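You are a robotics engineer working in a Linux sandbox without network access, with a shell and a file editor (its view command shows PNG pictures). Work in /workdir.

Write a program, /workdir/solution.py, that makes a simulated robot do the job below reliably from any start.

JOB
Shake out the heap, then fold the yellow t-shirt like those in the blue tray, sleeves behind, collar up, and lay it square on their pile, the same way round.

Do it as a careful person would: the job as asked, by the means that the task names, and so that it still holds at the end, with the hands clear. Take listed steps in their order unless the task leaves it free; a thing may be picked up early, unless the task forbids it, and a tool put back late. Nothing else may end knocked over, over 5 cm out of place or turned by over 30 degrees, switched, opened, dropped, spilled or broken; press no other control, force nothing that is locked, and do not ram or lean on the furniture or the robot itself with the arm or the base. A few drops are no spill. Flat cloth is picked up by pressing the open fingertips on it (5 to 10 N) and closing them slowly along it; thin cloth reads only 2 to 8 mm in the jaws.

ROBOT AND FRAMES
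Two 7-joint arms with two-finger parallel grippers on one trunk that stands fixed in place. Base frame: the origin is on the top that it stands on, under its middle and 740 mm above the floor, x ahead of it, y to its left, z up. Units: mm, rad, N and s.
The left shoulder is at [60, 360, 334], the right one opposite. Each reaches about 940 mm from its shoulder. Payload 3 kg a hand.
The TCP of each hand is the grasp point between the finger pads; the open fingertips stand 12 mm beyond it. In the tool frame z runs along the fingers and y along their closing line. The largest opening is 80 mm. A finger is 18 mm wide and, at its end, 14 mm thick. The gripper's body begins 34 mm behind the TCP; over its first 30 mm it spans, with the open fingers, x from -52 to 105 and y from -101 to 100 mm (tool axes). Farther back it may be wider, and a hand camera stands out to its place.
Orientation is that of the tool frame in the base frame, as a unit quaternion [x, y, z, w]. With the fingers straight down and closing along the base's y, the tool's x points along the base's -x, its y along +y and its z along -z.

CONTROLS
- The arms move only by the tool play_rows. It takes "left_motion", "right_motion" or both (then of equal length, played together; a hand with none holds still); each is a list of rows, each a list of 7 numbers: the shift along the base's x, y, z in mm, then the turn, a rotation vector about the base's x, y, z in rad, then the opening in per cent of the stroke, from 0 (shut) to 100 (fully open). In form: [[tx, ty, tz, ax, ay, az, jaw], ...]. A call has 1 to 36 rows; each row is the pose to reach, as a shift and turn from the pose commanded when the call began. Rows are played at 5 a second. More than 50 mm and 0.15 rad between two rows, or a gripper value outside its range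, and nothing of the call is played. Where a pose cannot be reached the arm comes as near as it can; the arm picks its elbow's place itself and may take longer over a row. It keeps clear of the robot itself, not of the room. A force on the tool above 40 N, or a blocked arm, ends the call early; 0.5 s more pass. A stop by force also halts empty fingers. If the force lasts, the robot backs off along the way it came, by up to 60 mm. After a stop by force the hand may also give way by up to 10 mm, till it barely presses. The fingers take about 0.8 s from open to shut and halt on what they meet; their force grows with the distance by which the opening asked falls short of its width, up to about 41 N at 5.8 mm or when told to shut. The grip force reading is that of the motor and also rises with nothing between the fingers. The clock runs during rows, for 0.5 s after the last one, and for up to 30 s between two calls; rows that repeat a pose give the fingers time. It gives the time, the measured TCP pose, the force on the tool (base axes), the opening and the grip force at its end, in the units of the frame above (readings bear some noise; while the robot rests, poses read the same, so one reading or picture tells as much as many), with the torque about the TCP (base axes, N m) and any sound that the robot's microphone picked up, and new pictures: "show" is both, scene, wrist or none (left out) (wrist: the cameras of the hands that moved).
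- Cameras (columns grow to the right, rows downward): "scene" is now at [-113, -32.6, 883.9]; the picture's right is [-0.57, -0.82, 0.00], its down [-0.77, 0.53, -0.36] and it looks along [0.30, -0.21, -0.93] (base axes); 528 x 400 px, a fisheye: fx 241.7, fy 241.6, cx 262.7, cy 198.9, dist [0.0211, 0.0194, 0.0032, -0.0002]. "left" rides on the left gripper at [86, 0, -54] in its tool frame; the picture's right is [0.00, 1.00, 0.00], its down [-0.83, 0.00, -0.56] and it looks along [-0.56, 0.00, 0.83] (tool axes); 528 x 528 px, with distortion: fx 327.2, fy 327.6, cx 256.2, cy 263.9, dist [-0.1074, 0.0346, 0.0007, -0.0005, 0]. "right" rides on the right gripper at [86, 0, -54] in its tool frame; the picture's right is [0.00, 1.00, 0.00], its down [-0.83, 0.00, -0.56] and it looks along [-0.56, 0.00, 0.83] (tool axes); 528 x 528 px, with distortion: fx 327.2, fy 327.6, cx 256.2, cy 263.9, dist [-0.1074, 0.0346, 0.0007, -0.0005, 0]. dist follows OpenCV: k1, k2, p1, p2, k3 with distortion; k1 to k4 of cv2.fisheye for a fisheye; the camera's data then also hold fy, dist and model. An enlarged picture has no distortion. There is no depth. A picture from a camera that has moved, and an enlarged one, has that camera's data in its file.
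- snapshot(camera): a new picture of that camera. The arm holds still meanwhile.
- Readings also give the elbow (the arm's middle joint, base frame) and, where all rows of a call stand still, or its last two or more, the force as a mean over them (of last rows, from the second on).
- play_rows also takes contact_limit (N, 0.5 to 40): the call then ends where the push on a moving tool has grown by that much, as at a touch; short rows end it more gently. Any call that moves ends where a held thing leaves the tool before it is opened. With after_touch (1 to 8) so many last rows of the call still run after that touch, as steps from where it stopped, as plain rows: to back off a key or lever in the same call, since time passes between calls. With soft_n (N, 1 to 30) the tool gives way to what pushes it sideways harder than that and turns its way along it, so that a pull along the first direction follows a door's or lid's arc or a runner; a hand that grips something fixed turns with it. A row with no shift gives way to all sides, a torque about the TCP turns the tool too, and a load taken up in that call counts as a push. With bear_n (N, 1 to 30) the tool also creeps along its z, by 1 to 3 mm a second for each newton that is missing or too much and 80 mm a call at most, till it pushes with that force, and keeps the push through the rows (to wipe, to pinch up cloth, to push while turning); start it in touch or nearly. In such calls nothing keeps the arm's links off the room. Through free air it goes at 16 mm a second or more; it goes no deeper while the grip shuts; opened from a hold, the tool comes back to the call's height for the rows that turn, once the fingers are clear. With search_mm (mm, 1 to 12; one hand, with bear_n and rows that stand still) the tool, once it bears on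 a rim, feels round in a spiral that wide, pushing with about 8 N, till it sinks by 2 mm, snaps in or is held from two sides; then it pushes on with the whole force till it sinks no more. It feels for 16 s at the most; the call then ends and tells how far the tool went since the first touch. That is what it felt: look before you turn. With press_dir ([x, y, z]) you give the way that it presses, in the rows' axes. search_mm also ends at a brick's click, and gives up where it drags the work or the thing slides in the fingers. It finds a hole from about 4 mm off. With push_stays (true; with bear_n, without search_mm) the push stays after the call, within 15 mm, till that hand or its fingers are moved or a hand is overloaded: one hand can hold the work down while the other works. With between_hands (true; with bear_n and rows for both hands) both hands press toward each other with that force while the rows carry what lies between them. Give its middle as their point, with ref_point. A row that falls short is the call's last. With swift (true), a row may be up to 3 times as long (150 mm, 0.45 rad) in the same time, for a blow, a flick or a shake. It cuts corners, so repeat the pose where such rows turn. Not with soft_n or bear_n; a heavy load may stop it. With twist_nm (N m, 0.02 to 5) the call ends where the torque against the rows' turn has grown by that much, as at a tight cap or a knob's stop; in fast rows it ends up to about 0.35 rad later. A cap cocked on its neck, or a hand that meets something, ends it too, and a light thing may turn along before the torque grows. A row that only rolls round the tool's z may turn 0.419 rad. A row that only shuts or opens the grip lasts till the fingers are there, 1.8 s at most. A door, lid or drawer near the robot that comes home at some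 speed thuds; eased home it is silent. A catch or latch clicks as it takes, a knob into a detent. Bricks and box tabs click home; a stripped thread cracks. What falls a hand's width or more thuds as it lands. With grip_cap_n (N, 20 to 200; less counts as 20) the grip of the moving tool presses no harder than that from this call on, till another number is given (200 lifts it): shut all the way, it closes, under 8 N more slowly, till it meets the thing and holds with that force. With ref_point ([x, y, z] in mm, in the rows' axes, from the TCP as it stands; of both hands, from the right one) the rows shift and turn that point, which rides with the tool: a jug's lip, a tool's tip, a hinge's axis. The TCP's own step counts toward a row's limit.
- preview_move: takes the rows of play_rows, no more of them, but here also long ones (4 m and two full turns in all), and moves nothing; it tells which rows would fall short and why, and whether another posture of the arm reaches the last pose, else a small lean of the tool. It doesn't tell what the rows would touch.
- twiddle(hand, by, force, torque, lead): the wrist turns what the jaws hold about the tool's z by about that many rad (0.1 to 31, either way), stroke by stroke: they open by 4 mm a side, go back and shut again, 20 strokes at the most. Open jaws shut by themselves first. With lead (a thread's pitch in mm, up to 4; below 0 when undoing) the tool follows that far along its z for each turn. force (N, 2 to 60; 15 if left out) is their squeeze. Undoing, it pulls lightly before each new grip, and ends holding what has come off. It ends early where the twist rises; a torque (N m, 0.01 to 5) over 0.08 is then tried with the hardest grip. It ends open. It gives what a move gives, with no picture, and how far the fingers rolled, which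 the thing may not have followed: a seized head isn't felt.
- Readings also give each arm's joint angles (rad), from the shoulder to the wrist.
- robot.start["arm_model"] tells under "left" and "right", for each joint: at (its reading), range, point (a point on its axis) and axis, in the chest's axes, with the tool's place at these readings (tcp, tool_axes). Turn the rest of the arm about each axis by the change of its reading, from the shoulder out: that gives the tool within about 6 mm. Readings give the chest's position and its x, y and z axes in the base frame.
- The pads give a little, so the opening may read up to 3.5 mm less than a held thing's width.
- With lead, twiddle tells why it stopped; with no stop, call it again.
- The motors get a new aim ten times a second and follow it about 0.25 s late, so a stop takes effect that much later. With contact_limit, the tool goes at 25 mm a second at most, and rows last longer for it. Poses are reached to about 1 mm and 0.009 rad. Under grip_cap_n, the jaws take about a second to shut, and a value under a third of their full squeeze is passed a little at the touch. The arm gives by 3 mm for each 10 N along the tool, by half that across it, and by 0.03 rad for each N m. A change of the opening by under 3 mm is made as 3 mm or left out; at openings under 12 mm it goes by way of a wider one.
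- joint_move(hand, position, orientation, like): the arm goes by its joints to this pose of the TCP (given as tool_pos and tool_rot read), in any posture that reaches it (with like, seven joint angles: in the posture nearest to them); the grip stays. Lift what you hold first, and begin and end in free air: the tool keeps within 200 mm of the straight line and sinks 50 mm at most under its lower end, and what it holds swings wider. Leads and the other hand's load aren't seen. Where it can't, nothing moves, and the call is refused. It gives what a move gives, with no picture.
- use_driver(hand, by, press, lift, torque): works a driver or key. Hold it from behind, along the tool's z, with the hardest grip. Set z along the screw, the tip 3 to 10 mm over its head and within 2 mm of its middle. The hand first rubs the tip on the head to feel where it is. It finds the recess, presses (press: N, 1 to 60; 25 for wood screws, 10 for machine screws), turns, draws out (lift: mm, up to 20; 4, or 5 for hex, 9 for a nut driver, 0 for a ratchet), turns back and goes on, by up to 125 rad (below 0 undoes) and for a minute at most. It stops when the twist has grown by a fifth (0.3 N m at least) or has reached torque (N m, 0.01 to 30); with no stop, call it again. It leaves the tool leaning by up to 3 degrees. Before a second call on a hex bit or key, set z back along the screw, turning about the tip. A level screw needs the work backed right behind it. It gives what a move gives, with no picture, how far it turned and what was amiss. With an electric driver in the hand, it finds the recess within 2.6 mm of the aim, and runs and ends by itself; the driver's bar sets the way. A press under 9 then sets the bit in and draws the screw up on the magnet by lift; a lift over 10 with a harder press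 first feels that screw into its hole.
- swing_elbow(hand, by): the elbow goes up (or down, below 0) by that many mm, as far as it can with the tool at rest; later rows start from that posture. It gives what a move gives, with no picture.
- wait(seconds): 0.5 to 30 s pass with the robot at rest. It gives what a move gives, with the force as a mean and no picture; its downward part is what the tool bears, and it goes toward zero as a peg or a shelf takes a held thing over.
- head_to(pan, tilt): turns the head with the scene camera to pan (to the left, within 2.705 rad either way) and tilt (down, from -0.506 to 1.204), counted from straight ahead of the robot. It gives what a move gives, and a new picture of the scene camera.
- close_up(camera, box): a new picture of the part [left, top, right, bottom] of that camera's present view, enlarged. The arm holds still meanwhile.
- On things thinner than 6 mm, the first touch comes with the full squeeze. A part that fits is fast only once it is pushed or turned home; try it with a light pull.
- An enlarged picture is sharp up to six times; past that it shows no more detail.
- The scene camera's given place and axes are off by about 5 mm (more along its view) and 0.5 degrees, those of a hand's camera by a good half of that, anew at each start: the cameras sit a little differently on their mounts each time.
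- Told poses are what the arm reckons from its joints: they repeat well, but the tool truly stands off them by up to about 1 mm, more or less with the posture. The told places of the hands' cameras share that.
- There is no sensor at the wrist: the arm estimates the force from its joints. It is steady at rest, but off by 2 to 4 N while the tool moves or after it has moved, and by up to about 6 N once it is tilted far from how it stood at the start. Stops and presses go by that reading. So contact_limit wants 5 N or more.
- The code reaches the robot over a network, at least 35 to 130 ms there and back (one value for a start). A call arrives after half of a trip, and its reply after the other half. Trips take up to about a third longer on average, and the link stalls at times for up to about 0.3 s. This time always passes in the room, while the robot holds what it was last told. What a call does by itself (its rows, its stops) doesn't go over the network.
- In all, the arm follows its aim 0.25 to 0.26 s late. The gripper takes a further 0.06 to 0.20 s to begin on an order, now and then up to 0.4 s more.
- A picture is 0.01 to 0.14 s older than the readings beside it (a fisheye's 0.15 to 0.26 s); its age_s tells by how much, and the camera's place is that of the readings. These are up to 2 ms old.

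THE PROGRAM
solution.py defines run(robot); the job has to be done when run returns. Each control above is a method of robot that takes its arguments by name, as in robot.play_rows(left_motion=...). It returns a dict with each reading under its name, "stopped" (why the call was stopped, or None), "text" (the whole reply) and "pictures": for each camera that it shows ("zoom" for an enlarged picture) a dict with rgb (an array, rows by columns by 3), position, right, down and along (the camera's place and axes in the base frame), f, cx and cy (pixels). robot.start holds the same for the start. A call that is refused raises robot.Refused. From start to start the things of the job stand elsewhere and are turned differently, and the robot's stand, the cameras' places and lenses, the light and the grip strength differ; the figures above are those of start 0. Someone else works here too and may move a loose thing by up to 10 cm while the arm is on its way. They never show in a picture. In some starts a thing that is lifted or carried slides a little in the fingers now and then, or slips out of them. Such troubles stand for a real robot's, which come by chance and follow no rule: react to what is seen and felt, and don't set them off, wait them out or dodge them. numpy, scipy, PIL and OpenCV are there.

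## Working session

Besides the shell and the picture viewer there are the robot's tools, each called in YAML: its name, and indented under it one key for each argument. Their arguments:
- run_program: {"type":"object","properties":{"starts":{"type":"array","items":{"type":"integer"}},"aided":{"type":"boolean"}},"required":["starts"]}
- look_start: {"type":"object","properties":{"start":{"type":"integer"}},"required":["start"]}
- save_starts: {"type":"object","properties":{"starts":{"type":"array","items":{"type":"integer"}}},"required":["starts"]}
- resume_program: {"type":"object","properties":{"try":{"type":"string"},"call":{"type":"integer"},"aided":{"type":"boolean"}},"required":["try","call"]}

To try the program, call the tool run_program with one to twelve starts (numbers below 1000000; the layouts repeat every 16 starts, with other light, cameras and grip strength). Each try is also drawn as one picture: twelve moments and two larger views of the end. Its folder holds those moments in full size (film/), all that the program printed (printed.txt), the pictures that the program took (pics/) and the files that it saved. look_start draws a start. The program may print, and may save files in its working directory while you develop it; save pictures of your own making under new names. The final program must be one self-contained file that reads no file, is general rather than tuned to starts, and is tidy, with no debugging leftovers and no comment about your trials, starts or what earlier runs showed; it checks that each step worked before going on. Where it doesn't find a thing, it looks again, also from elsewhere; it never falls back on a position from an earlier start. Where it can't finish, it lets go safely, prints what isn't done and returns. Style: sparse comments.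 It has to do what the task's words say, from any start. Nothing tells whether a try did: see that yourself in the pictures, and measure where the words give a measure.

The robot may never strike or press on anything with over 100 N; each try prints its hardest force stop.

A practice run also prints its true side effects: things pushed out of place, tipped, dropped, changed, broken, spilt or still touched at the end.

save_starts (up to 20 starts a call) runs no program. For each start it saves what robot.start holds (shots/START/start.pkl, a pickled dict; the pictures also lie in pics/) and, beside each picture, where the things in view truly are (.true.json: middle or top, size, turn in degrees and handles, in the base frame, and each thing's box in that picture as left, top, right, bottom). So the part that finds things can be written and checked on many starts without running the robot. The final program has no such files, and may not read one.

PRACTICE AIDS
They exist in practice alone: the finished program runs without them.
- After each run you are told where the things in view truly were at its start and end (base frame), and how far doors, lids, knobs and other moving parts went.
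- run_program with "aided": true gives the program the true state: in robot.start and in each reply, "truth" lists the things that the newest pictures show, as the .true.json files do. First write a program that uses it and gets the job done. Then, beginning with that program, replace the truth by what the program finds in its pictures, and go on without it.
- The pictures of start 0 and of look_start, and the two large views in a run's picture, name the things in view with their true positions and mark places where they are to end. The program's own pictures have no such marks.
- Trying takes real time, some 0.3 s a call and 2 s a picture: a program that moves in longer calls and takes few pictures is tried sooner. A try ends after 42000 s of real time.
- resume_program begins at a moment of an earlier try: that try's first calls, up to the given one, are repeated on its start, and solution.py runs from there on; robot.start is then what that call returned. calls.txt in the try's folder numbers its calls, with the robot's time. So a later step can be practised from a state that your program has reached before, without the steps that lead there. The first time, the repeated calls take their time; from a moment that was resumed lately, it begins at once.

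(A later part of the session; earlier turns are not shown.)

```bash
cd /workdir; cat src/c_job.py | sed -n 420,874p
```

```text
        side, hang = SIDE[catcher], HANG[holder]
        for attempt in range(3):
            if attempt:
                arms.move({catcher: [at(arms.place(catcher) + [0, 150 * side, 0], jaw=80)]})
                self.hang_up(holder)
            first, spot = self.sight_tip(catcher, hang)
            arms.move({catcher: [at((spot[0], hang[1] + 165 * side, spot[2] + 15), (-90 * side, -90, 0))]})
            second, spot = self.sight_tip(catcher, vec(spot[0], hang[1]))
            tip = crossing([first, second])
            tip[:2] = hang[:2] + np.clip(tip[:2] - hang[:2], -90, 90)
            note("tip", tip.round()); peek(self, "hang")  #DEV
            turn = (-90 * side, -102, 0)
            arms.move({catcher: [at(tip + [0, 80 * side, 0], turn), at(tip - [0, 4 * side, 0], rows=3), at(jaw=0)]}, EASY)
            self.check_grip(holder)
            if arms.holds(catcher):
                return np.linalg.norm(arms.place(holder) - arms.place(catcher))
        raise Setback("the lowest tip was not caught")

    def hand_over(self, holder, length):
        catcher = OTHER[holder]
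        self.arms.move({catcher: [at((575, 0.4 * length * SIDE[catcher], 520), (-70 * SIDE[catcher], -55, 0))],
                        holder: [at((575, 0.4 * length * SIDE[holder], 470), (-70 * SIDE[holder], -40, 0))]}, 90.0)
        self.check_grip(catcher)
        self.arms.move({holder: [at(jaw=80)]})
        self.hang_up(catcher)
        return catcher

    def shake_out(self, holder):
        """From corner to corner the shirt hangs open; laid down so, it shows a side or its hem."""
        self.stage, self.shirt_at, self.lays = "loose", None, []
        above = vec(self.arms.place(holder)[:2], 500)
        self.hang_up(holder, [at(above, leaning(holder, above, self.arms.aim[holder][3]))])
        length = self.catch_tip(holder)
        for _ in range(3):
            holder = self.hand_over(holder, length)
            length = self.catch_tip(holder)
            note("length", round(length))  #DEV
            if length > 400:
                break
        half = (length + P["taut"]) / 2
        self.hold_out(half, dict.fromkeys(HANDS, ()))
        s = SIDE[OTHER[holder]]
        outline = [(half, 0, 1), (-half, 0, 1), (0, -285, 2), (-138 * s, -305, 1), (205 * s, -126, 2), (-70 * s, -340, 0.3)]
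        held = [((half, v), (-half, v)) for v in (0, -340)]
        pairs = [[((-half * s, -10), (-110 * s, -280))]]
        self.shirt_at = self.lay(choose_place(self.table, outline, held, pairs, (1, -1)), half, 300).world(0, -150)

    def hold_out(self, half, first):
        """Hold the shirt stretched between the hands."""
        self.arms.move({h: [*first[h], at(HOLD + [0, half * SIDE[h], 0], (-90 * SIDE[h], -10, 0)), at()]
                        for h in HANDS}, BRISK)
        self.check_grip(*HANDS)

    def shake(self, along):
        places = {h: self.arms.aim[h][:3] for h in HANDS}
        strokes = ((45, 45), (-40, -15), (45, 45), (-40, -15), (0, 0), (0, 0))
        self.arms.move({h: [at(places[h] + vec(ahead * along, up)) for ahead, up in strokes] for h in HANDS}, 140.0)
        self.check_grip(*HANDS)
        peek(self, "held")  #DEV

    def lay(self, places, half, depth):
        """Shake the hanging shirt and draw it onto the table so that it trails flat behind the hands."""
        choices = []
        for frame, leftward in places:
            ends = {h: frame.origin + half * SIDE[h] * leftward for h in HANDS}
            yaws, paths = back_to_back(ends), {h: [] for h in HANDS}
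            for hand, (behind, z) in product(HANDS, ((depth + 20, depth + 90), (depth + 40, depth + 35), (depth - 40, depth - 35), (0, 24))):
                place = vec(ends[hand] - behind * frame.along, z)
                paths[hand].append(at(place, leaning(hand, place, yaws[hand], z < 100, 2 * half)))
            choices.append((paths, frame))
        paths, frame = self.pick(choices) or choices[0]
        self.arms.move({h: paths[h][:1] for h in HANDS}, BRISK)
        self.shake(frame.along)
        self.arms.move({h: paths[h][1:] for h in HANDS}, EASY)
        self.check_grip(*HANDS)
        self.release(HANDS, 44)
        self.free_fingers()
        return frame

    def edge_grip(self, blob, part, points):
        """The way to pinch two points of one edge and lift them, as (paths, pinch, lift)."""
        outward = -left_of(unit(points[1] - points[0]))
        if part != "shoulders":
            points = [blob.edge_from(blob.spot_near(corner, 16), outward) for corner in points]
        edges = share_out(*points)
        yaws = back_to_back(edges)
        outward = direction(yaws["left"] + 90) * np.sign(direction(yaws["left"] + 90) @ outward)
        pinch = Pinch(self.table, edges, outward, yaws, thickness=4 if blob.area > OPEN_AREA else 8)
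        above = {h: vec(grip - 60 * outward, 230) for h, grip in pinch.grips.items()}
        lift = {h: [at(place, leaning(h, place, yaws[h]))] for h, place in above.items()}
        return pinch.then(lift), pinch, lift

    def spread(self, half, held_at):
        """Lay the shirt face down where it can be folded; held_at is the place of the grips along the shirt."""
        by_hem = held_at < -SHIRT_LENGTH / 2
        depth = -held_at if by_hem else SHIRT_LENGTH + held_at
        chest = HOLD[2] - TIP - abs(MOTIF_AT - held_at)
        picture = self.arms.enlarged(self.scene, vec(HOLD[:2], chest), 200)
        view = View.upright(picture, HOLD, (0, 1), 80, chest - 80, chest + 80)
        facing = np.sum(view.red | view.navy) * view.res**2 > 300
        note("face", int(np.sum(view.red | view.navy) * 4)); _save("face", picture["rgb"][:, :, ::-1])  #DEV

        def spot(u, v):
            return u, held_at - v if by_hem else v - held_at

        outline = [(*spot(s * u, v), weight) for s in (1, -1) for u, v, weight in
                   ((60, 10, 4), (130, -40, 1), (250, -105, 2), (205, -188, 1), (170, -426, 4), (160, -300, 1), (0, -426, 1))]
        outline += [(s * 100, -depth - 35, 0.2) for s in (1, -1)]
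        held = [((half, v), (-half, v)) for v in (0, -depth - 37)]
        sides = [[(spot(s * 215, -120), spot(s * 135, -400)), (spot(-s * 25, -120), spot(s * 55, -400))] for s in (1, -1)]
        ends = [[(spot(75, v), spot(-75, v)) for v in (15, -340)]]
        places = choose_place(self.table, outline, held, sides + ends, (-1 if facing else 1,))
        self.shirt_at = self.lay(places, half, depth).world(*spot(0, -SHIRT_LENGTH / 2))

    def lay_by(self, part, pinch, lift):
        """Held by its shoulders or hem the shirt trails flat; held by a side, it comes to show one of them."""
        self.shirt_at = None
        grips = self.pinch(pinch)
        half = np.linalg.norm(grips["left"] - grips["right"]) / 2 + 3
        self.hold_out(half, lift)
        if part != "side":
            return self.spread(half, -70 if part == "shoulders" else 28 - SHIRT_LENGTH)
        outline = [(s * (half + u), v, weight) for s in (1, -1) for u, v, weight in ((20, 20, 2), (60, -150, 1), (30, -310, 2), (0, -420, 0.3))]
        held = [((half, v), (-half, v)) for v in (0, -440)]
        pairs = [[((s * half, -10), (s * half, -290))] for s in (1, -1)]
        self.shirt_at = self.lay(choose_place(self.table, outline, held, pairs, (1, -1)), half, 410).world(0, -200)

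    def open_up(self, blob):
        """Take the step that brings a loose shirt nearer to lying flat; once it does, begin to fold it."""
        edges = straight_edges(blob) if blob.area > 42000 else []
        fit = ShirtFit.whole(blob, edges) if blob.area > OPEN_AREA else None
        yoke = ShirtFit.yoke(blob)
        note("shirt area", int(blob.area), blob.shows_motif, fit and "match %.2f short %.0f sleeves %.0f" % (fit.match, fit.shortfalls.max(), fit.sleeves), "yoke %.2f/%.2f" % (yoke.match, yoke.yoke_match), ["%.1f/%d" % (c, np.linalg.norm(a - b)) for c, a, b in edges[:2]]); draw("state", blob, fit)  #DEV
        last = self.lays[-1] if self.lays else None
        if fit and last in ("hem", "shoulders") and not blob.shows_motif and self.misses < 2:
            ease = min(self.relays, 4)
            flat = fit.shortfalls.max() < 13 + 2 * ease and fit.sleeves > 180 - 4 * ease
            if flat and self.side_fold(fit, -1) and self.fold_side(fit, 1):
                return
            self.relays += 1
        grips = [(2 + cost, "hem", a, b) if cost < (4.5 if fit else 2.0) else (4 + cost, "side", a, b) for cost, a, b in edges]
        if yoke.match > 0.6 and yoke.yoke_match > 0.7:
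            grips.append((0, "shoulders", yoke.edge_near(145, -45), yoke.edge_near(-145, -45)))
        grips = [(cost + self.awkwardness(a, b) + (part == last) * (4 if part == "side" else 12), part, a, b) for cost, part, a, b in grips]
        grips = sorted((g for g in grips if g[0] < 22), key=lambda g: g[0])[max(self.misses - 1, 0):]
        note("grips", ["%s %.1f" % (g[1], g[0]) for g in grips[:4]])  #DEV
        choice = len(self.lays) < 8 and self.pick([(*self.edge_grip(blob, part, ends), part) for _, part, *ends in grips[:4]])
        if not choice:
            self.shirt_at = None
            return self.shake_out(self.take_up(blob, self.misses + len(self.lays)))
        _, pinch, lift, part = choice
        draw("edge", blob, None, pinch.grips.values())  #DEV
        self.lay_by(part, pinch, lift)
        self.lays.append(part)
        note("laid", part)  #DEV

    def awkwardness(self, a, b):
        points = np.array([a, b])
        crowding = np.maximum(90 - self.table.from_pile(points), 0) / 20 + np.maximum(-self.table.room(points), 0) / 10
        return min(pair_cost(a, b), pair_cost(b, a)) / 2500 + crowding.sum()

    # Folding

    def plan_fold(self, points, outward, creases, heights, slides=(0,), **grip):
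        """A way to fold two edge points over creases that lie that far along outward, ending at those heights.

        Where the hands would end too near the robot, the cloth is first drawn outward by one of the slides.
        """
        points, apart = np.array(points), left_of(outward) @ (points[0] - points[1])
        mirrored = points - 2 * (points @ outward - creases)[:, None] * outward

        def arcs(grips, share, yaws, slide):
            paths = {hand: [] for hand in HANDS}
            for hand, k in zip(HANDS, share):
                arm = max(grips[hand] @ outward - creases[k], 15)
                hinge = grips[hand] - (grips[hand] @ outward - creases[k] - slide) * outward
                top = max(0.65 * arm, 26) + TIP + 4
                arc = [(0.75 * arm, 0.7 * top + 5), (0, top), (-0.75 * arm, max(0.7 * top + 5, heights[k] + 3)), (-arm, heights[k])]
                for along, z in [(arm - 3, 45)] * (slide > 0) + arc:
                    place = vec(hinge + along * outward, z)
                    paths[hand].append(at(place, leaning(hand, place, yaws[hand], along > 0 or z < 50, abs(apart)), rows=2))
            return paths

        def effort(choice):
            share, slide = choice
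            return 3 * slide + sum(pair_cost(*p[share]) for p in (points, points + slide * outward, mirrored + slide * outward))

        choices = []
        for share, slide in sorted(product(([0, 1], [1, 0]), slides), key=effort)[:8]:
            yaws = back_to_back({"left": (share[1] - share[0]) * apart * left_of(outward), "right": np.zeros(2)})
            pinch = Pinch(self.table, dict(zip(HANDS, points[share])), outward, yaws, **grip)
            arc = partial(arcs, share=share, yaws=yaws, slide=slide)
            choices.append((pinch.then(arc(pinch.grips)), pinch, arc, slide))
        note("effort", int(min(map(effort, product(([0, 1], [1, 0]), slides)))))  #DEV
        return self.pick(choices)

    def turn_over(self, fold, outward):
        _, pinch, arc, _ = fold
        self.arms.move(arc(self.pinch(pinch)), EASY)
        self.check_grip(*HANDS)
        self.release(HANDS, 40, -25 * outward)

    def side_fold(self, fit, side):
        frame, blob = fit.frame, fit.blob
        outward = side * frame.across
        points = [blob.edge_from(blob.spot_near(frame.world(side * u, v), 17), outward) for u, v in ((420, -85), (260, -520))]
        draw("side", blob, fit, points) if side < 0 else 0  #DEV
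        crease = frame.origin @ outward + self.pile_size[0] / 2
        return self.plan_fold(points, outward, [crease - P["in_sleeve"], crease - P["in_hem"]], [23 if side > 0 else 28, 22])

    def fold_side(self, fit, side):
        """Fold one side with its sleeve over the back, if the hands reach."""
        fold = self.side_fold(fit, side)
        if fold:
            self.frame, self.shirt_at = fit.frame, fit.frame.world(0, -SHIRT_LENGTH / 2)
            self.turn_over(fold, side * fit.frame.across)
            self.stage = "half" if side > 0 else "strip"
        return bool(fold)

    def fold_second_side(self, blob):
        fit = ShirtFit(blob, [self.frame])
        u, v = fit.outline.T
        folded = u[(blob.normals @ fit.frame.across > 0.7) & (u > 0)] - self.pile_size[0] / 2
        intact = fit.shortfalls[SHIRT[:, 0] < 60].max()
        note("half", folded.min().round(), np.median(folded).round(), folded.max().round(), "intact", intact.round(), "v", v.min().round(), v.max().round(), fit.frame.origin.round() - self.frame.origin.round(), round(wrap(fit.frame.angle - self.frame.angle)))  #DEV
        if not len(folded) or np.median(folded) < -24 or folded.max() > 22 or intact > 28:
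            draw("badhalf", blob, fit)  #DEV
            return False
        return self.fold_side(fit, -1)

    def fold_across(self, strip):
        """Fold the collar end over onto the hem end."""
        width, length = self.pile_size
        frame, size = strip.box(self.frame.angle)
        points = [strip.edge_from(frame.world(s * (width / 2 - 24), 0), frame.along) for s in (-1, 1)]
        note("strip", size.round(), round(strip.area / size.prod(), 2)); profile(strip, self.frame); draw("strip", strip, marks=points)  #DEV
        if abs(size[0] - width) > 24 or abs(size[1] - SHIRT_LENGTH) > 36 or strip.area < 0.82 * size.prod():
            return False
        crease = frame.world(0, size[1] / 2 - length - P["cin"]) @ frame.along
        fold = self.plan_fold(points, frame.along, [crease] * 2, [32] * 2, range(0, 141, 20), over=8, tilt=8, thickness=7)
        if not fold:
            return self.draw_strip(strip, frame)
        self.turn_over(fold, frame.along)
        self.frame = Frame(frame.world(0, fold[-1] - 110), frame.angle + 180)
        self.shirt_at, self.stage, self.shifts = self.frame.origin, "parcel", 0
        return True

    def draw_strip(self, strip, frame):
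        """Draw the strip along by its hem, so that its collar end comes within reach."""
        edges = share_out(*(strip.edge_from(frame.world(u, 0), -frame.along) for u in (-70, 70)))
        pinch = Pinch(self.table, edges, -frame.along, back_to_back(edges), over=8, tilt=8, thickness=7)
        choices = []
        for distance in (110, 80, 50):
            ends = {h: vec(grip - distance * frame.along, 26) for h, grip in pinch.grips.items()}
            pull = {h: [at(vec(pinch.grips[h], 30)), at(end, leaning(h, end, back_to_back(edges)[h], True, pinch.apart))] for h, end in ends.items()}
            if min(self.table.room(end[:2]) for end in ends.values()) > 25:
                choices.append((pinch.then(pull), pull))
        choice = self.pick(choices)
        if choice:
            self.pinch(pinch)
            self.arms.move(choice[1], 30.0)
            self.release(HANDS, 40, -25 * frame.along)
        return bool(choice)

    # Stacking

    def stack(self, blob):
        """Lay the folded shirt on the pile, or first make one of the moves that bring both within reach of both hands."""
        if not blob.shows_motif:
            return False
        parcel, size = blob.box(blob.motif_heading())
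        self.porthole = parcel.local(blob.porthole())
        note("parcel", size.round(), round(blob.area / size.prod(), 2), self.porthole.round(), "at", parcel.origin.round(), round(wrap(parcel.angle)), len(blob.motif) * 4); draw("parcel", blob)  #DEV
        if np.any(np.abs(size - self.pile_size + [0, 8]) > [24, 32]) or blob.area < 0.8 * size.prod() or abs(self.porthole[0]) > 20:
            return False
        self.hull_area = blob.hull() and blob.hull().area  #DEV
        park, dock = plan_stacking(self.table, self.tray, self.tray_size, parcel) if self.shifts < 5 else (None, None)
        self.shifts += 1
        if park:
            self.carry(blob, parcel, size, park, 0)
            self.shirt_at = park.origin
        elif dock:
            self.home = self.home or self.tray
            self.slide_tray(dock)
        else:
            self.carry(blob, parcel, size, Frame(self.pile.world(0, -P["kv"]), self.pile.angle), self.pile_top + 5)
            self.shirt_at, self.stage = None, "stacked"
            self.stackings += 1
        return True

    def carry(self, blob, parcel, size, goal, level):
        """Lift the folded shirt by the corners of its fold and lay it down, collar end first, at that height."""
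        arms, depth = self.arms, size[1] - P["width"] + 3
        high = self.pile_top + depth + 50

        def way(grips, yaws, turn):
            end = Frame(goal.origin, parcel.angle + turn)
            marks = [(parcel, 0.12 * depth, 0.4 * depth), (parcel, 0.5 * depth, depth + 20)]
            for share in np.linspace(0, 1, 2 + int(abs(turn) / 20)):
                marks.append((Frame(parcel.towards(end, share).origin, parcel.angle + share * turn), (0.5 + 0.5 * share) * depth + 15 * share, high))
            marks += [(end, depth - 15, level + depth + 5), (end, 0.45 * depth, level + 0.62 * depth + TIP), (end, 0, level + P["low"])]
            paths = {hand: [] for hand in HANDS}
            for hand, (frame, behind, z) in product(HANDS, marks):
                place = vec(frame.world(*parcel.local(grips[hand]) + [0, behind]), z)
                paths[hand].append(at(place, leaning(hand, place, yaws[hand] + frame.angle - parcel.angle, z < level + 100, size[0] - 2 * CORNER)))
            return paths

        choices = []
        for side in sorted((1, -1), key=lambda s: corner_cost(parcel, s, TAKING) + corner_cost(goal, s, LAYING)):
            edges = {h: blob.edge_from(parcel.world(side * SIDE[h] * (size[0] / 2 - CORNER), 0), -parcel.along) for h in HANDS}
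            before, after = (wrap(f.angle + 90 + 90 * side) for f in (parcel, goal))
            yaws = {h: before - 90 * SIDE[h] for h in HANDS}
            pinch = Pinch(self.table, edges, -parcel.along, yaws, P["width"], 3, 18, 12)
            if max(abs(before), abs(after)) < 115:
                choices.append((pinch.then(way(pinch.grips, yaws, after - before)), pinch, yaws, after - before))
        choice = self.pick(choices)
        if choice is None:
            raise Setback("the folded shirt cannot be carried there")
        paths = way(self.pinch(choice[1]), *choice[2:])
        for part, step in ((slice(2), 35.0), (slice(2, -3), EASY), (slice(-3, None), 30.0)):
            arms.move({h: paths[h][part] for h in HANDS}, step)
            self.check_grip(*HANDS)
            peek(self, "carry", point=(arms.place("left") + arms.place("right")) * [.5, .5, 0.3], half=200) if step > 35 or step < 35 else 0  #DEV
        ends = {h: paths[h][-1][:3] - vec((P["width"] / 2 - 2) * goal.along, 0) for h in HANDS}
        arms.move({h: [at(end, jaw=P["width"] + 10, rows=5), at(), at(end + 35 * UP, rows=2)] for h, end in ends.items()}, EASY)
        if level:
            arms.move({h: [at(end + vec(4 * goal.along, 35), jaw=10, rows=3), at(end + vec(4 * goal.along, -6), rows=3)] for h, end in ends.items()}, EASY)
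            with suppress(ForceStop):
                arms.move({h: [at(rows=8)] for h in HANDS}, EASY, bear_n=6, press_dir=[0, 0, -1])
        arms.move({h: [at(end + 40 * UP, rows=2), at(hover(h, end, level + 140))] for h, end in ends.items()}, EASY)

    def slide_tray(self, goal):
        """Take the tray by its rim and slide it to another place, or as far towards it as one grip allows."""
        arms, choices = self.arms, []
        grips = sorted(rim_grips(self.tray, self.tray_size, goal), key=lambda option: option[0])
        for count, (cost, hand, way) in [*product((9, 7), grips[:3]), *product((5, 3), grips[:5])]:
            path = [at(vec(f.origin, drop_to_tips((0, 30, 0), 0) + 5), (f.angle, 30, 0)) for f in way[:count]]
            down = [at(path[0][:3] + 130 * UP, path[0][3:6], 20), at(path[0][:3] + 20 * UP)]
            choices.append(({hand: down + path, OTHER[hand]: [self.waiting(OTHER[hand])]}, hand, cost))
        choice = self.pick(choices)
        if choice is None:
            raise Setback("the tray's rim is out of reach")
        paths, hand, cost = choice
        note("slide tray", hand, int(cost), paths[hand][2][:4].round(), paths[hand][-1][:4].round(), _S["pile"])  #DEV
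        arms.move({h: path[:2] for h, path in paths.items()})
        arms.move({hand: paths[hand][2:3]}, SLOW, contact_limit=12)
        arms.move({hand: [at(jaw=0), at()]}, EASY)
        note("rim", arms.gap(hand))  #DEV
        if not arms.holds(hand):
            raise Setback("the tray's rim was missed")
        grip = Frame(arms.aim[hand][:2], arms.aim[hand][3])
        try:
            arms.move({hand: paths[hand][3:]}, 25.0)
        finally:
            self.place_tray(grip.carried(self.tray, Frame(arms.aim[hand][:2], arms.aim[hand][3])))
        note("rim", arms.gap(hand)); peek(self, "tray", point=vec(goal.origin, 20), half=250)  #DEV
        arms.move({hand: [at(jaw=16), at(), at(paths[hand][-1][:3] + 40 * UP, rows=2), at(paths[hand][-1][:3] + 130 * UP)]}, EASY)

    def return_tray(self):
        """Slide the tray back to where it stood."""
        for attempt in range(6):
            self.follow_tray()
            slack = 12 + 5 * min(attempt + 2 * self.misses, 5)
            note("home off", self.home.local(self.tray.origin).round(), round(wrap(self.tray.angle - self.home.angle), 1), _S["pile"])  #DEV
            if np.linalg.norm(self.tray.origin - self.home.origin) < slack and abs(wrap(self.tray.angle - self.home.angle)) < slack / 3:
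                self.home = None
                return
            self.slide_tray(self.home)
        raise Setback("the tray is not back in its place")

    def lies_square(self):
        """Whether the pile has grown by a shirt that lies within its edges, the same way round."""
        blob = self.follow_tray()
        height = self.motif_height(blob)
        note("final height", height, truth_final()); draw("final", blob, marks=[self.pile.world(u * 94, v * 114) for u in (1, -1) for v in (1, -1)])  #DEV
        if height is None or not 5 < height - self.pile_top < 45:
            return False
        outline = self.pile.local(blob.lifted(blob.outline, self.pile_top))
        middle, size = (outline.min(0) + outline.max(0)) / 2, np.ptp(outline, axis=0)
        off = self.pile.local(blob.lifted(blob.porthole(), height)) - middle - self.porthole
        skew = wrap(blob.motif_heading() - self.pile.angle)
        note("FINAL middle", middle.round(), "grown", (size - self.pile_size).round(), "off", off.round(), "skew", round(skew), "hull", blob.hull() and blob.hull().area, self.hull_area)  #DEV
        return np.all(size - self.pile_size < 26) and np.all(np.abs(off) < 18) and abs(skew) < 12

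    def check_stack(self):
        square = self.lies_square()
        self.arms.move({h: [self.waiting(h)] for h in HANDS})
        peek(self, "final", point=vec(self.pile.origin, 40), half=170); note("square", square); square or final_hook(self)  #DEV
        self.shirt_at = self.spot_shirt(self.overview())
        if self.shirt_at is not None:
            self.stage, self.lays = "loose", ["fold"]
        elif square:
            self.stage = "done"
        elif self.stackings < 4 and self.misses < 3:
            self.shake_out(self.press_up(vec(self.pile.origin, self.pile_top + 70), 62))
        else:
            self.stage = "crooked"

    # The whole job

    def let_go(self):
        """Put down whatever is held, on the free top, and lift the hands clear."""
        arms = self.arms
        holding = [h for h in HANDS if arms.holds(h) and arms.place(h)[2] > 150]
        try:
            if holding:
                holder, other = holding[0], OTHER[holding[0]]
                arms.move({other: [at(jaw=80)]})
                arms.move({other: [self.waiting(other)]})
                spot = self.table.roomiest(holder)
                arms.move({holder: [at(vec(spot, 560), (-60 * SIDE[holder], -20, 0)), at(vec(spot, 110), (-60 * SIDE[holder], 0, 0))]}, BRISK)
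        except Setback as why:
            print("Could not put the shirt down:", why)
        for step in (lambda h: at(arms.place(h) + 4 * UP, jaw=50), lambda h: at(hover(h, arms.place(h), max(arms.place(h)[2], 200)))):
            for hand in HANDS:
                with suppress(Setback):
                    arms.move({hand: [step(hand)]})
        self.shirt_at = None

    def advance(self):
        """Look at the shirt and take the next step; one that is not as the last step should have left it is opened up again."""
        if self.table is None:
            self.survey()
        if self.home and self.stage != "parcel":
            return self.return_tray()
        if self.stage == "stacked":
            return self.check_stack()
        if self.stage == "parcel" and (pile := self.follow_tray()).shows_motif:
            self.note_pile(pile)
        blob = self.see_shirt(*{"parcel": (450, 12), "strip": (620, 6)}.get(self.stage, ()))
        step = {"half": self.fold_second_side, "strip": self.fold_across, "parcel": self.stack}.get(self.stage)
        if step and not (self.misses < 3 and step(blob)):
            note("REJECTED", self.stage); rejected_hook(self)  #DEV
            self.stage, self.lays, step = "loose", ["fold"], None
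        if not step and not self.home:
            self.open_up(blob)


def run(robot):
    job = Job(robot)
    for _ in range(40):
        try:
            job.advance()
            job.misses = 0
        except Setback as why:
            print("Trying again:", why)
            note("SETBACK", why); setback_hook(job)  #DEV
            job.misses += 1
            job.let_go()
        if job.stage == "done":
            return
        if job.stage == "crooked":
            print("Not done: the shirt does not lie square on the pile.")
            return
    print("Not done: the shirt is not folded on the pile.")
```

```bash
cd /workdir; cat src/b_move.py src/d_dev.py src/e_var.py
```

```text
FAST, BRISK, EASY, SLOW = 115.0, 70.0, 45.0, 14.0  # mm a row
FINGERS_DOWN = Rotation.from_quat([0, 1, 0, 0])
TIP, FINGER = 12.0, 14.0
UPPER_ARM, FOREARM = 327.0, 393.0
# Balls (x, y, z, radius) that fill the hand and wrist, in the tool frame.
HAND_BALLS = np.array([(0, 0, -10, 28), (0, 68, -70, 38), (0, -68, -70, 38), (0, 0, -70, 42),
                       (80, 0, -70, 35), (0, 0, -150, 50), (0, 0, -220, 54)], float)


def at(place=None, turn=None, jaw=None, rows=1):
    """A waypoint: TCP place, (yaw, pitch, roll) from fingers down, opening in mm. What is left out stays."""
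    blank = [np.nan] * 3
    return vec(blank if place is None else place, blank if turn is None else turn, np.nan if jaw is None else jaw, rows)


def rotation(turn):
    return Rotation.from_euler("ZYX", turn, degrees=True) * FINGERS_DOWN


def drop_to_tips(turn, opening):
    """How far the lowest corner of the fingertips lies below the TCP."""
    corners = [(x, y * (opening / 2 + FINGER), TIP) for x in (-9, 9) for y in (-1, 1)]
    return -rotation(turn).apply(corners)[:, 2].min()


def tilted(turn, towards, degrees):
    """That turn, rolled so that the fingers point that much towards a side."""
    return vec(turn[:2], degrees * np.sign(left_of(direction(turn[0])) @ towards))


def balls(poses):
    return poses[:, None, :3] + np.einsum("nij,bj->nbi", rotation(poses[:, 3:6]).as_matrix(), HAND_BALLS[:, :3])


def radius(hand, place):
    return np.linalg.norm(place[..., :2] - SHOULDER[hand], axis=-1)


def azimuth(hand, place):
    return heading(place[..., :2] - SHOULDER[hand])


def easy_yaw(hand, place):
    """The yaw that leaves the last joint in the middle of its range."""
    return azimuth(hand, place) - 45 * SIDE[hand]


def wrist_strain(hand, place, lean):
    """How far the wrist is out of easy range or too straight, or the elbow behind its base, at an outward lean."""
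    a = np.radians(lean)
    out = radius(hand, place) - 207 * np.sin(a) - 88 * np.cos(a)
    up = place[..., 2] + 207 * np.cos(a) - 88 * np.sin(a) - 333
    span = np.hypot(out, up)
    bend = np.arccos(np.clip((UPPER_ARM**2 + span**2 - FOREARM**2) / (2 * UPPER_ARM * span), -1, 1))
    elbow_out, elbow_up = (UPPER_ARM * f(np.arctan2(up, out) + bend) for f in (np.cos, np.sin))
    wrist = np.degrees(np.arctan2(up - elbow_up, out - elbow_out)) + 78 - lean
    return (np.maximum(span - 680, 0) + np.maximum(250 - span, 0) + np.maximum(-40 - elbow_out, 0)
            + 0.5 * np.maximum(14 - wrist, 0))


def leaning(hand, place, yaw, level=False, apart=np.inf):
    """The turn with that yaw, leant no more than reach needs, and away from a hand that far ahead of it.

    Level keeps both fingertips at one height and the camera off the table.
    """
    leans = np.arange(-30.0, 46, 2)
    lean = np.radians(leans[np.argmin(wrist_strain(hand, place, leans) + 0.05 * np.abs(leans))])
    ahead, aside = np.sin(lean) * direction(azimuth(hand, place) - yaw)
    roll = np.degrees(np.arcsin(aside))
    pitch = min(-np.degrees(np.arctan2(ahead, np.cos(lean))), max((apart - 205) / 5, -14))
    return vec(yaw, max(pitch, -16), np.clip(roll, -5, 5)) if level else vec(yaw, pitch, roll)


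def hover(hand, place, z):
    """The point at that height over a place, or as near to it as the arm gets with ease."""
    outward = unit(place[:2] - SHOULDER[hand])
    return vec(place[:2] + outward * max(340 - radius(hand, place), 0), z)


def reach_cost(hand, place):
    r = radius(hand, place)
    arm, post = unit(place - SHOULDER[hand]), POST - SHOULDER[hand]
    past_post = np.linalg.norm(post - np.clip(arm @ post, 0, r)[..., None] * arm, axis=-1)
    return (0.04 * np.maximum(430 - r, 0)**2 + 0.3 * np.maximum(335 - r, 0)**2 + 3 * np.maximum(285 - r, 0)**2
            + 2 * np.maximum(175 - np.linalg.norm(place - POST, axis=-1), 0)**2 + 2 * np.maximum(150 - past_post, 0)**2
            + 3 * np.maximum(r - 745, 0)**2)


def pair_cost(left, right):
    """Grows as two hands get out of easy reach or into the way of each other's arm."""
    apart = np.linalg.norm(left - right, axis=-1)
    lean = unit(left - right) * np.clip(0.6 * (205 - apart), 0, 40)[..., None]
    cost = reach_cost("left", left + lean) + reach_cost("right", right - lean)
    for hand, own, other in (("left", left, right), ("right", right, left)):
        arm = unit(own - SHOULDER[hand])
        aside = -SIDE[hand] * np.sum((other - own) * left_of(arm), -1)
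        clear = np.where(np.sum((other - own) * arm, -1) > 0, apart, aside)
        cost = cost + np.maximum(np.minimum(0.95 * apart, 220) - clear, 0)**2
    return cost


def back_to_back(places):
    """Yaws that point the cameras away from each other, the jaws closing across the line between the hands."""
    yaw = wrap(heading(places["left"][:2] - places["right"][:2]) - 90)
    return {"left": yaw - 90, "right": yaw + 90}


def joined(*parts):
    return {hand: [waypoint for part in parts for waypoint in part[hand]] for hand in parts[0]}


class Pinch:
    """At edge points, the inner finger rests on the cloth while the outer one, tilted down to the table, sweeps the edge in."""

    def __init__(self, table, edges, outward, yaws, width=36, over=3, tilt=4, thickness=4):
        self.again = lambda k: Pinch(table, edges, outward, yaws, width + 6 * k, over - 7 * k, tilt / (1 + k), thickness)
        self.approach, self.sweep, self.grips = {}, {}, {}
        self.apart = np.linalg.norm(edges["left"] - edges["right"]) if len(edges) == 2 else np.inf
        across = outward * np.cos(np.radians(tilt))
        clear = max(thickness - (width + FINGER) * np.sin(np.radians(tilt)), 0) + 2
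        for hand, edge in edges.items():
            turn = tilted(leaning(hand, vec(edge, TIP), yaws[hand], True, self.apart), -outward, tilt)
            tip = rotation(turn).apply([0, 0, TIP])[:2]
            grip = self.grips[hand] = edge + min(over, table.inside(edge) - FINGER) * outward - width * across
            start, end = (vec(grip + gap / 2 * across - tip, drop_to_tips(turn, gap) + clear) for gap in (width, 1.5 * thickness))
            self.approach[hand] = [at(hover(hand, start, 110), turn, width), at(start + 25 * UP), at(start, rows=2)]
            self.sweep[hand] = [at(rows=3), at(end, jaw=1.5 * thickness, rows=5)]

    def then(self, *paths):
        return joined(self.approach, self.sweep, *paths)


class ForceStop(Setback):
    """The robot ended a move early."""


class Arms:
    def __init__(self, robot):
        self.robot, self.state = robot, robot.start
        self.aim = {}
        for hand in HANDS:
            self.reset(hand)

    def reset(self, hand):
        turn = (self.turn(hand) * FINGERS_DOWN.inv()).as_euler("ZYX", degrees=True)
        self.aim[hand] = vec(self.place(hand), turn, min(self.gap(hand), 80))

    def place(self, hand):
        return np.array(self.state[hand + "_tool_pos"], float)

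    def turn(self, hand):
        return Rotation.from_quat(self.state[hand + "_tool_rot"])

    def gap(self, hand):
        return self.state[hand + "_finger_gap"]

    def holds(self, hand):
        return self.aim[hand][6] == 0 and self.gap(hand) > 0.6

    def call(self, name, **arguments):
        try:
            reply = getattr(self.robot, name)(**arguments)
        except self.robot.Refused as refusal:
            raise Setback(f"{name} was refused: {refusal}") from refusal
        if "left_tool_pos" in reply:
            self.state = reply
        return reply

    def picture(self, camera):
        picture = self.call("snapshot", camera=camera)["pictures"][camera]
        return dict(picture, last_row=350) if camera in HANDS else picture

    def enlarged(self, scene, point, half):
        """A close-up of the scene camera around a point."""
        middle = project(scene, point[None])[0]
        reach = np.clip(half * scene["f"] / np.linalg.norm(point - scene["position"]), 30, 190)
        rows, columns = scene["rgb"].shape[:2]
        middle = np.clip(middle, reach, [columns - reach, rows - reach])
        box = [int(b) for b in (*(middle - reach), *(middle + reach))]
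        return self.call("close_up", camera="scene", box=box)["pictures"]["zoom"]

    def plan(self, paths, step):
        """One pose a row for each hand, the hands passing their waypoints together."""
        poses = {hand: self.aim[hand][None] for hand in paths}
        for k in range(max(map(len, paths.values()))):
            lines, rows = {}, 1
            for hand, path in paths.items():
                start, waypoint = poses[hand][-1], path[k] if k < len(path) else at()
                line = np.linspace(start, np.where(np.isnan(waypoint[:7]), start, waypoint[:7]), 121)
                r = radius(hand, line)
                least = np.minimum(min(r[0], r[-1]), np.interp(line[:, 2], (150, 400), (345, 440)))
                line[:, :2] += unit(line[:, :2] - SHOULDER[hand]) * np.maximum(least - r, 0)[:, None]
                change = 120 * np.diff(line, axis=0)
                rows = max(rows, waypoint[7], np.linalg.norm(change[:, :3], axis=1).max() / step,
                           np.linalg.norm(change[0, 3:6]) / (6.8 * max(1, step / EASY)))
                lines[hand] = line
            picks = np.linspace(0, 120, int(np.ceil(rows - 1e-6)) + 1)[1:]
            for hand, line in lines.items():
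                poses[hand] = np.vstack([poses[hand], np.array([np.interp(picks, range(121), c) for c in line.T]).T])
        return {hand: p[1:] for hand, p in poses.items()}

    def rows(self, poses):
        return {hand + "_motion": np.c_[p[:, :3] - self.place(hand),
                                        (rotation(p[:, 3:6]) * self.turn(hand).inv()).as_rotvec(),
                                        np.clip(p[:, 6] / 0.8, 0, 100)].tolist() for hand, p in poses.items()}

    def hand_gap(self, poses):
        left, right = (balls(poses.get(hand, self.aim[hand][None])) for hand in HANDS)
        sizes = HAND_BALLS[:, 3]
        return np.min(np.linalg.norm(left[:, :, None] - right[:, None], axis=-1) - sizes[:, None] - sizes)

    def can_reach(self, paths):
        poses = self.plan({hand: [vec(waypoint[:7], 1) for waypoint in path] for hand, path in paths.items()}, 140.0)
        rows = {name: r[:36] for name, r in self.rows(poses).items()}
        try:
            return "every row is in reach" in self.call("preview_move", **rows)["text"]
        except Setback:
            return False

    def pick(self, choices):
        """The first of some (paths, ...) that the arms can follow, if any."""
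        choice = next((choice for choice in choices if self.can_reach(choice[0])), None)
        note("pick", [c is choice for c in choices].index(True) if choice else "NONE", "of", len(choices))  #DEV
        return choice

    def untwist(self, hand, drift=0.3):
        """Over many moves the upper arm drifts round; turn it back with the tool at rest."""
        joints, place = self.state[hand + "_joint angles"], self.place(hand)
        if abs(joints[2]) > drift:
            base, wrist = SIDE[hand] * np.radians([-azimuth(hand, place), self.aim[hand][3] - azimuth(hand, place)])
            with suppress(Setback):
                self.call("joint_move", hand=hand, position=place.tolist(), orientation=self.turn(hand).as_quat().tolist(),
                          like=[float(q) for q in (base, 0, 0, joints[3], 0, joints[5], wrist)])

    def move(self, paths, step=FAST, **options):
        poses = self.plan(paths, step)
        if self.hand_gap(poses) < min(5, self.hand_gap({}) - 1):
            return self.move_in_turn(paths, step)
        if step > EASY:
            options["swift"] = True
        shortfalls = 0
        while len(next(iter(poses.values()))):
            turned = np.max([np.abs(p[:, 3:6] - self.aim[hand][3:6]).sum(1) for hand, p in poses.items()], 0)
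            count = min(36, int(np.argmax(np.r_[turned, 999] > 170)))
            played = self.play({hand: p[:count] for hand, p in poses.items()}, options)
            poses = {hand: p[played:] for hand, p in poses.items()}
            if played < count:
                shortfalls += 1
                if shortfalls > 6:
                    raise Setback("the way was out of reach")
                poses = self.plan({hand: [vec(pose, 1) for pose in p] for hand, p in poses.items()}, step)

    def move_in_turn(self, paths, step):
        clear = [hand for hand in paths if self.hand_gap(self.plan({hand: paths[hand]}, step)) > 5]
        if len(paths) < 2 or not clear or any(map(self.holds, HANDS)):
            raise Setback("the hands would meet")
        for hand in (clear[0], OTHER[clear[0]]):
            self.move({hand: paths[hand]}, step)

    def play(self, poses, options):
        """Play rows and tell how many were played; one that falls a little short is the last."""
        reply = self.call("play_rows", **self.rows(poses), **options)
        poses = {hand: np.vstack([self.aim[hand], p]) for hand, p in poses.items()}
        miss = np.max([np.linalg.norm(p[:, :3] - self.place(hand), axis=1)
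                       + 100 * (rotation(p[:, 3:6]) * self.turn(hand).inv()).magnitude() for hand, p in poses.items()], 0)
        last = len(miss) - 1
        if reply["stopped"]:
            last -= np.argmin(miss[::-1])
        elif short := re.search(r"out of reach.*?row (\d+)", reply["text"]):
            last = min(int(short[1]), last)
        for hand, p in poses.items():
            self.aim[hand] = vec(self.place(hand), p[last, 3:]) if reply["stopped"] or miss[last] > 15 else p[last]
        if reply["stopped"]:
            raise ForceStop(reply["stopped"])
        if miss[last] > (22 if last == len(miss) - 1 else 32):
            raise Setback("a pose was out of reach")
        return last


# ---- development harness ----
import os, time, traceback, pickle
_LOG = open("log.txt", "w"); _T0 = time.time(); _S = {"n": 0, "truth": None, "clock": 0, "calls": 0, "setbacks": 0}
class _Quit(Exception): pass
def note(*a): print("[%d %.0fs]" % (_S["calls"], _S["clock"]), *a, file=_LOG, flush=True)
def _brief(t): return " ".join("%s=%s" % (k[:4], str(np.array(t[k]).astype(int).tolist()).replace(" ", "")) for k in ("centre", "corners", "own_corners", "neck", "top_z") if k in t)
def _save(tag, im):
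    _S["n"] += 1; cv2.imwrite("d%02d_%s.png" % (_S["n"], tag), im)
def draw(tag, blob, fit=None, marks=(), upright=False):
    if blob is None: return
    v = blob.view
    if not upright:
        c = (blob.outline.min(0) + blob.outline.max(0)) / 2; h = max(np.ptp(blob.outline, axis=0).max() / 2 + 30, 170)
        v = View.level(v.picture, c, (h, h), v.origin[2], h / 200)
    o = np.clip(v.rgb, 0, 255).astype(np.uint8)[:, :, ::-1].copy(); o[~v.seen] //= 2
    px = lambda q: tuple(((q - v.low) / v.res).astype(int).tolist())
    for q in blob.outline[::3]: cv2.circle(o, px(q), 0, (255, 255, 255), -1)
    if fit is not None:
        for q, m in zip(fit.frame.world(SHIRT[:, :1], SHIRT[:, 1:]), 1.0 * (fit.shortfalls < 13)): cv2.circle(o, px(q), 1, (0, int(255 * m), int(255 * (1 - m))), -1)
    for q in marks: cv2.circle(o, px(q), 3, (255, 0, 255), -1)
    _save(tag, np.ascontiguousarray(o[::-1] if upright else np.rot90(o)[:, ::-1]))
    t = _S["truth"] or {}
    note("draw", _S["n"], tag, _brief(t))
def peek(job, tag, camera=None, point=None, half=300):
    a = job.arms
    if camera: _save(tag, a.picture(camera)["rgb"][:, :, ::-1]); return
    if point is None:
        hs = [h for h in HANDS if a.aim[h][6] == 0] or HANDS
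        point = np.mean([a.place(h) for h in hs], 0); point[2] = max(point[2] - 120, 0)
    _save(tag, a.enlarged(job.scene, point, half)["rgb"][:, :, ::-1])
    t = _S["truth"] or {}
    note("peek", _S["n"], tag, _brief(t), _S.get("pile"))
def profile(blob, frame):
    q = frame.local(blob.outline)
    note("profile", [(int(b[:, 0].min()), int(b[:, 0].max())) for b in (q[np.abs(q[:, 1] - v) < 12] for v in (-40, -100, -170, -240, -310, -390)) if len(b)], "v", int(q[:, 1].min()), int(q[:, 1].max()))
def keep(tag, picture):
    p = dict(picture); p["rgb"] = cv2.imencode(".jpg", np.asarray(p["rgb"]), [1, 93])[1]
    pickle.dump(p, open("k%03d_%s.pkl" % (_S["calls"], tag), "wb"))
def _top():
    p = [q for q in _S.get("pile") or [] if q[2] > 28]
    return Frame(p[0][:2], p[0][3] + 90) if p else None
def truth_pile(frame):
    t = _top(); return t and ("err", t.local(frame.origin).round(), round(wrap(frame.angle - t.angle), 1))
def truth_final():
    t, s = _top(), _S["truth"]
    return t and s and ("TRUE centre %s corners %s neck %s top %s piles %s" % (t.local(np.array(s["centre"][:2])).round(), t.local(np.array(s["corners"])[:, :2]).astype(int).tolist(), t.local(np.array(s["neck"][:2])).round(), s["top_z"], _S["pile"]))
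def rejected_hook(job):
    _S["rejects"] = _S.get("rejects", 0) + 1
    if _S["rejects"] > LIMITS["rejects"]: raise _Quit()
def final_hook(job):
    _S["finals"] = _S.get("finals", 0) + 1
    if _S["finals"] > LIMITS.get("finals", 9): raise _Quit()
def setback_hook(job):
    _S["setbacks"] += 1
    if job.scene is not None: peek(job, "setback", half=400)
    if _S["setbacks"] > LIMITS["setbacks"]: raise _Quit()
def _elbow(h, r):
    e = (np.array(r[h + "_elbow"][:2]) - SHOULDER[h]) * [1, SIDE[h]]
    return "(%d,%d)" % ((e[1] - e[0]) / 2**.5, e[1])
class _Proxy:
    def __init__(s, robot): s.r = robot; s.start = robot.start; s.Refused = robot.Refused; s.see(robot.start)
    def see(s, r):
        for t in r.get("truth") or []:
            if t["name"] == "yellow t-shirt": _S["truth"] = t
        _S["pile"] = [(*map(int, t["centre"]), int(t["yaw"])) for t in r.get("truth") or [] if "yaw" in t and t["name"] != "yellow t-shirt"] or _S.get("pile")
        _S["clock"] = r.get("clock", _S["clock"])
    def __getattr__(s, name):
        def f(**k):
            if _S["clock"] > LIMITS["clock"] or time.time() - _T0 > LIMITS["real"]: raise _Quit()
            try: r = getattr(s.r, name)(**k)
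            except s.Refused as e: note("REFUSED", name, e); raise
            _S["calls"] += 1; s.see(r)
            extra = [l for l in r.get("text", "").split("\n") if l and not l.startswith(("left_", "right_", "clock", "chest", "head pan", "left joints", "right joints", "pictures", "truth", "stops so far", "taken", "stopped in")) and "times; it has" not in l]
            extra = [l for l in extra if not l.startswith(("played", "every row")) and "hardest press" not in l]
            if extra or r.get("stopped"): note("  TEXT", name, r.get("stopped"), " | ".join(extra)[:400])
            if name in ("play_rows", "joint_move", "swing_elbow"):
                note("  mv %.0f" % (time.time() - _T0), *["%s %s F%s g%.1f q%s e%s" % (h[0], np.round(r[h + "_tool_pos"]).astype(int).tolist(), np.round(r[h + "_ft_force"]).astype(int).tolist(), r[h + "_finger_gap"], np.round(r[h + "_joint angles"], 1).tolist(), _elbow(h, r)) for h in HANDS if h + "_motion" in k or k.get("hand") == h])
            return r
        return f
_run = run
def run(robot):
    try: start = int(os.getcwd().split("start")[-1].split("_")[0])
    except ValueError: start = -1
    number = int(os.path.basename(os.getcwd())[:3]) if os.path.basename(os.getcwd())[:3].isdigit() else 0
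    v = VARIANTS.get("run%d" % number, VARIANTS.get(start, {})); P.update(v); note("start", start, v, time.strftime("%H:%M:%S"))
    try: globals().get("dev_main", _run)(_Proxy(robot)); note("END")
    except _Quit: note("QUIT"); print("quit")
    except Exception: note(traceback.format_exc()); print("EXC")
LIMITS = dict(setbacks=4, rejects=2, clock=480, real=9500, finals=0)
VARIANTS = {}
def _resume(robot, stage):
    init = Job.__init__
    def patched(s, r): init(s, r); s.stage = stage
    Job.__init__ = patched; LIMITS["clock"] = robot.start["clock"] + 170; LIMITS["rejects"] = 0
    _run(robot)
```

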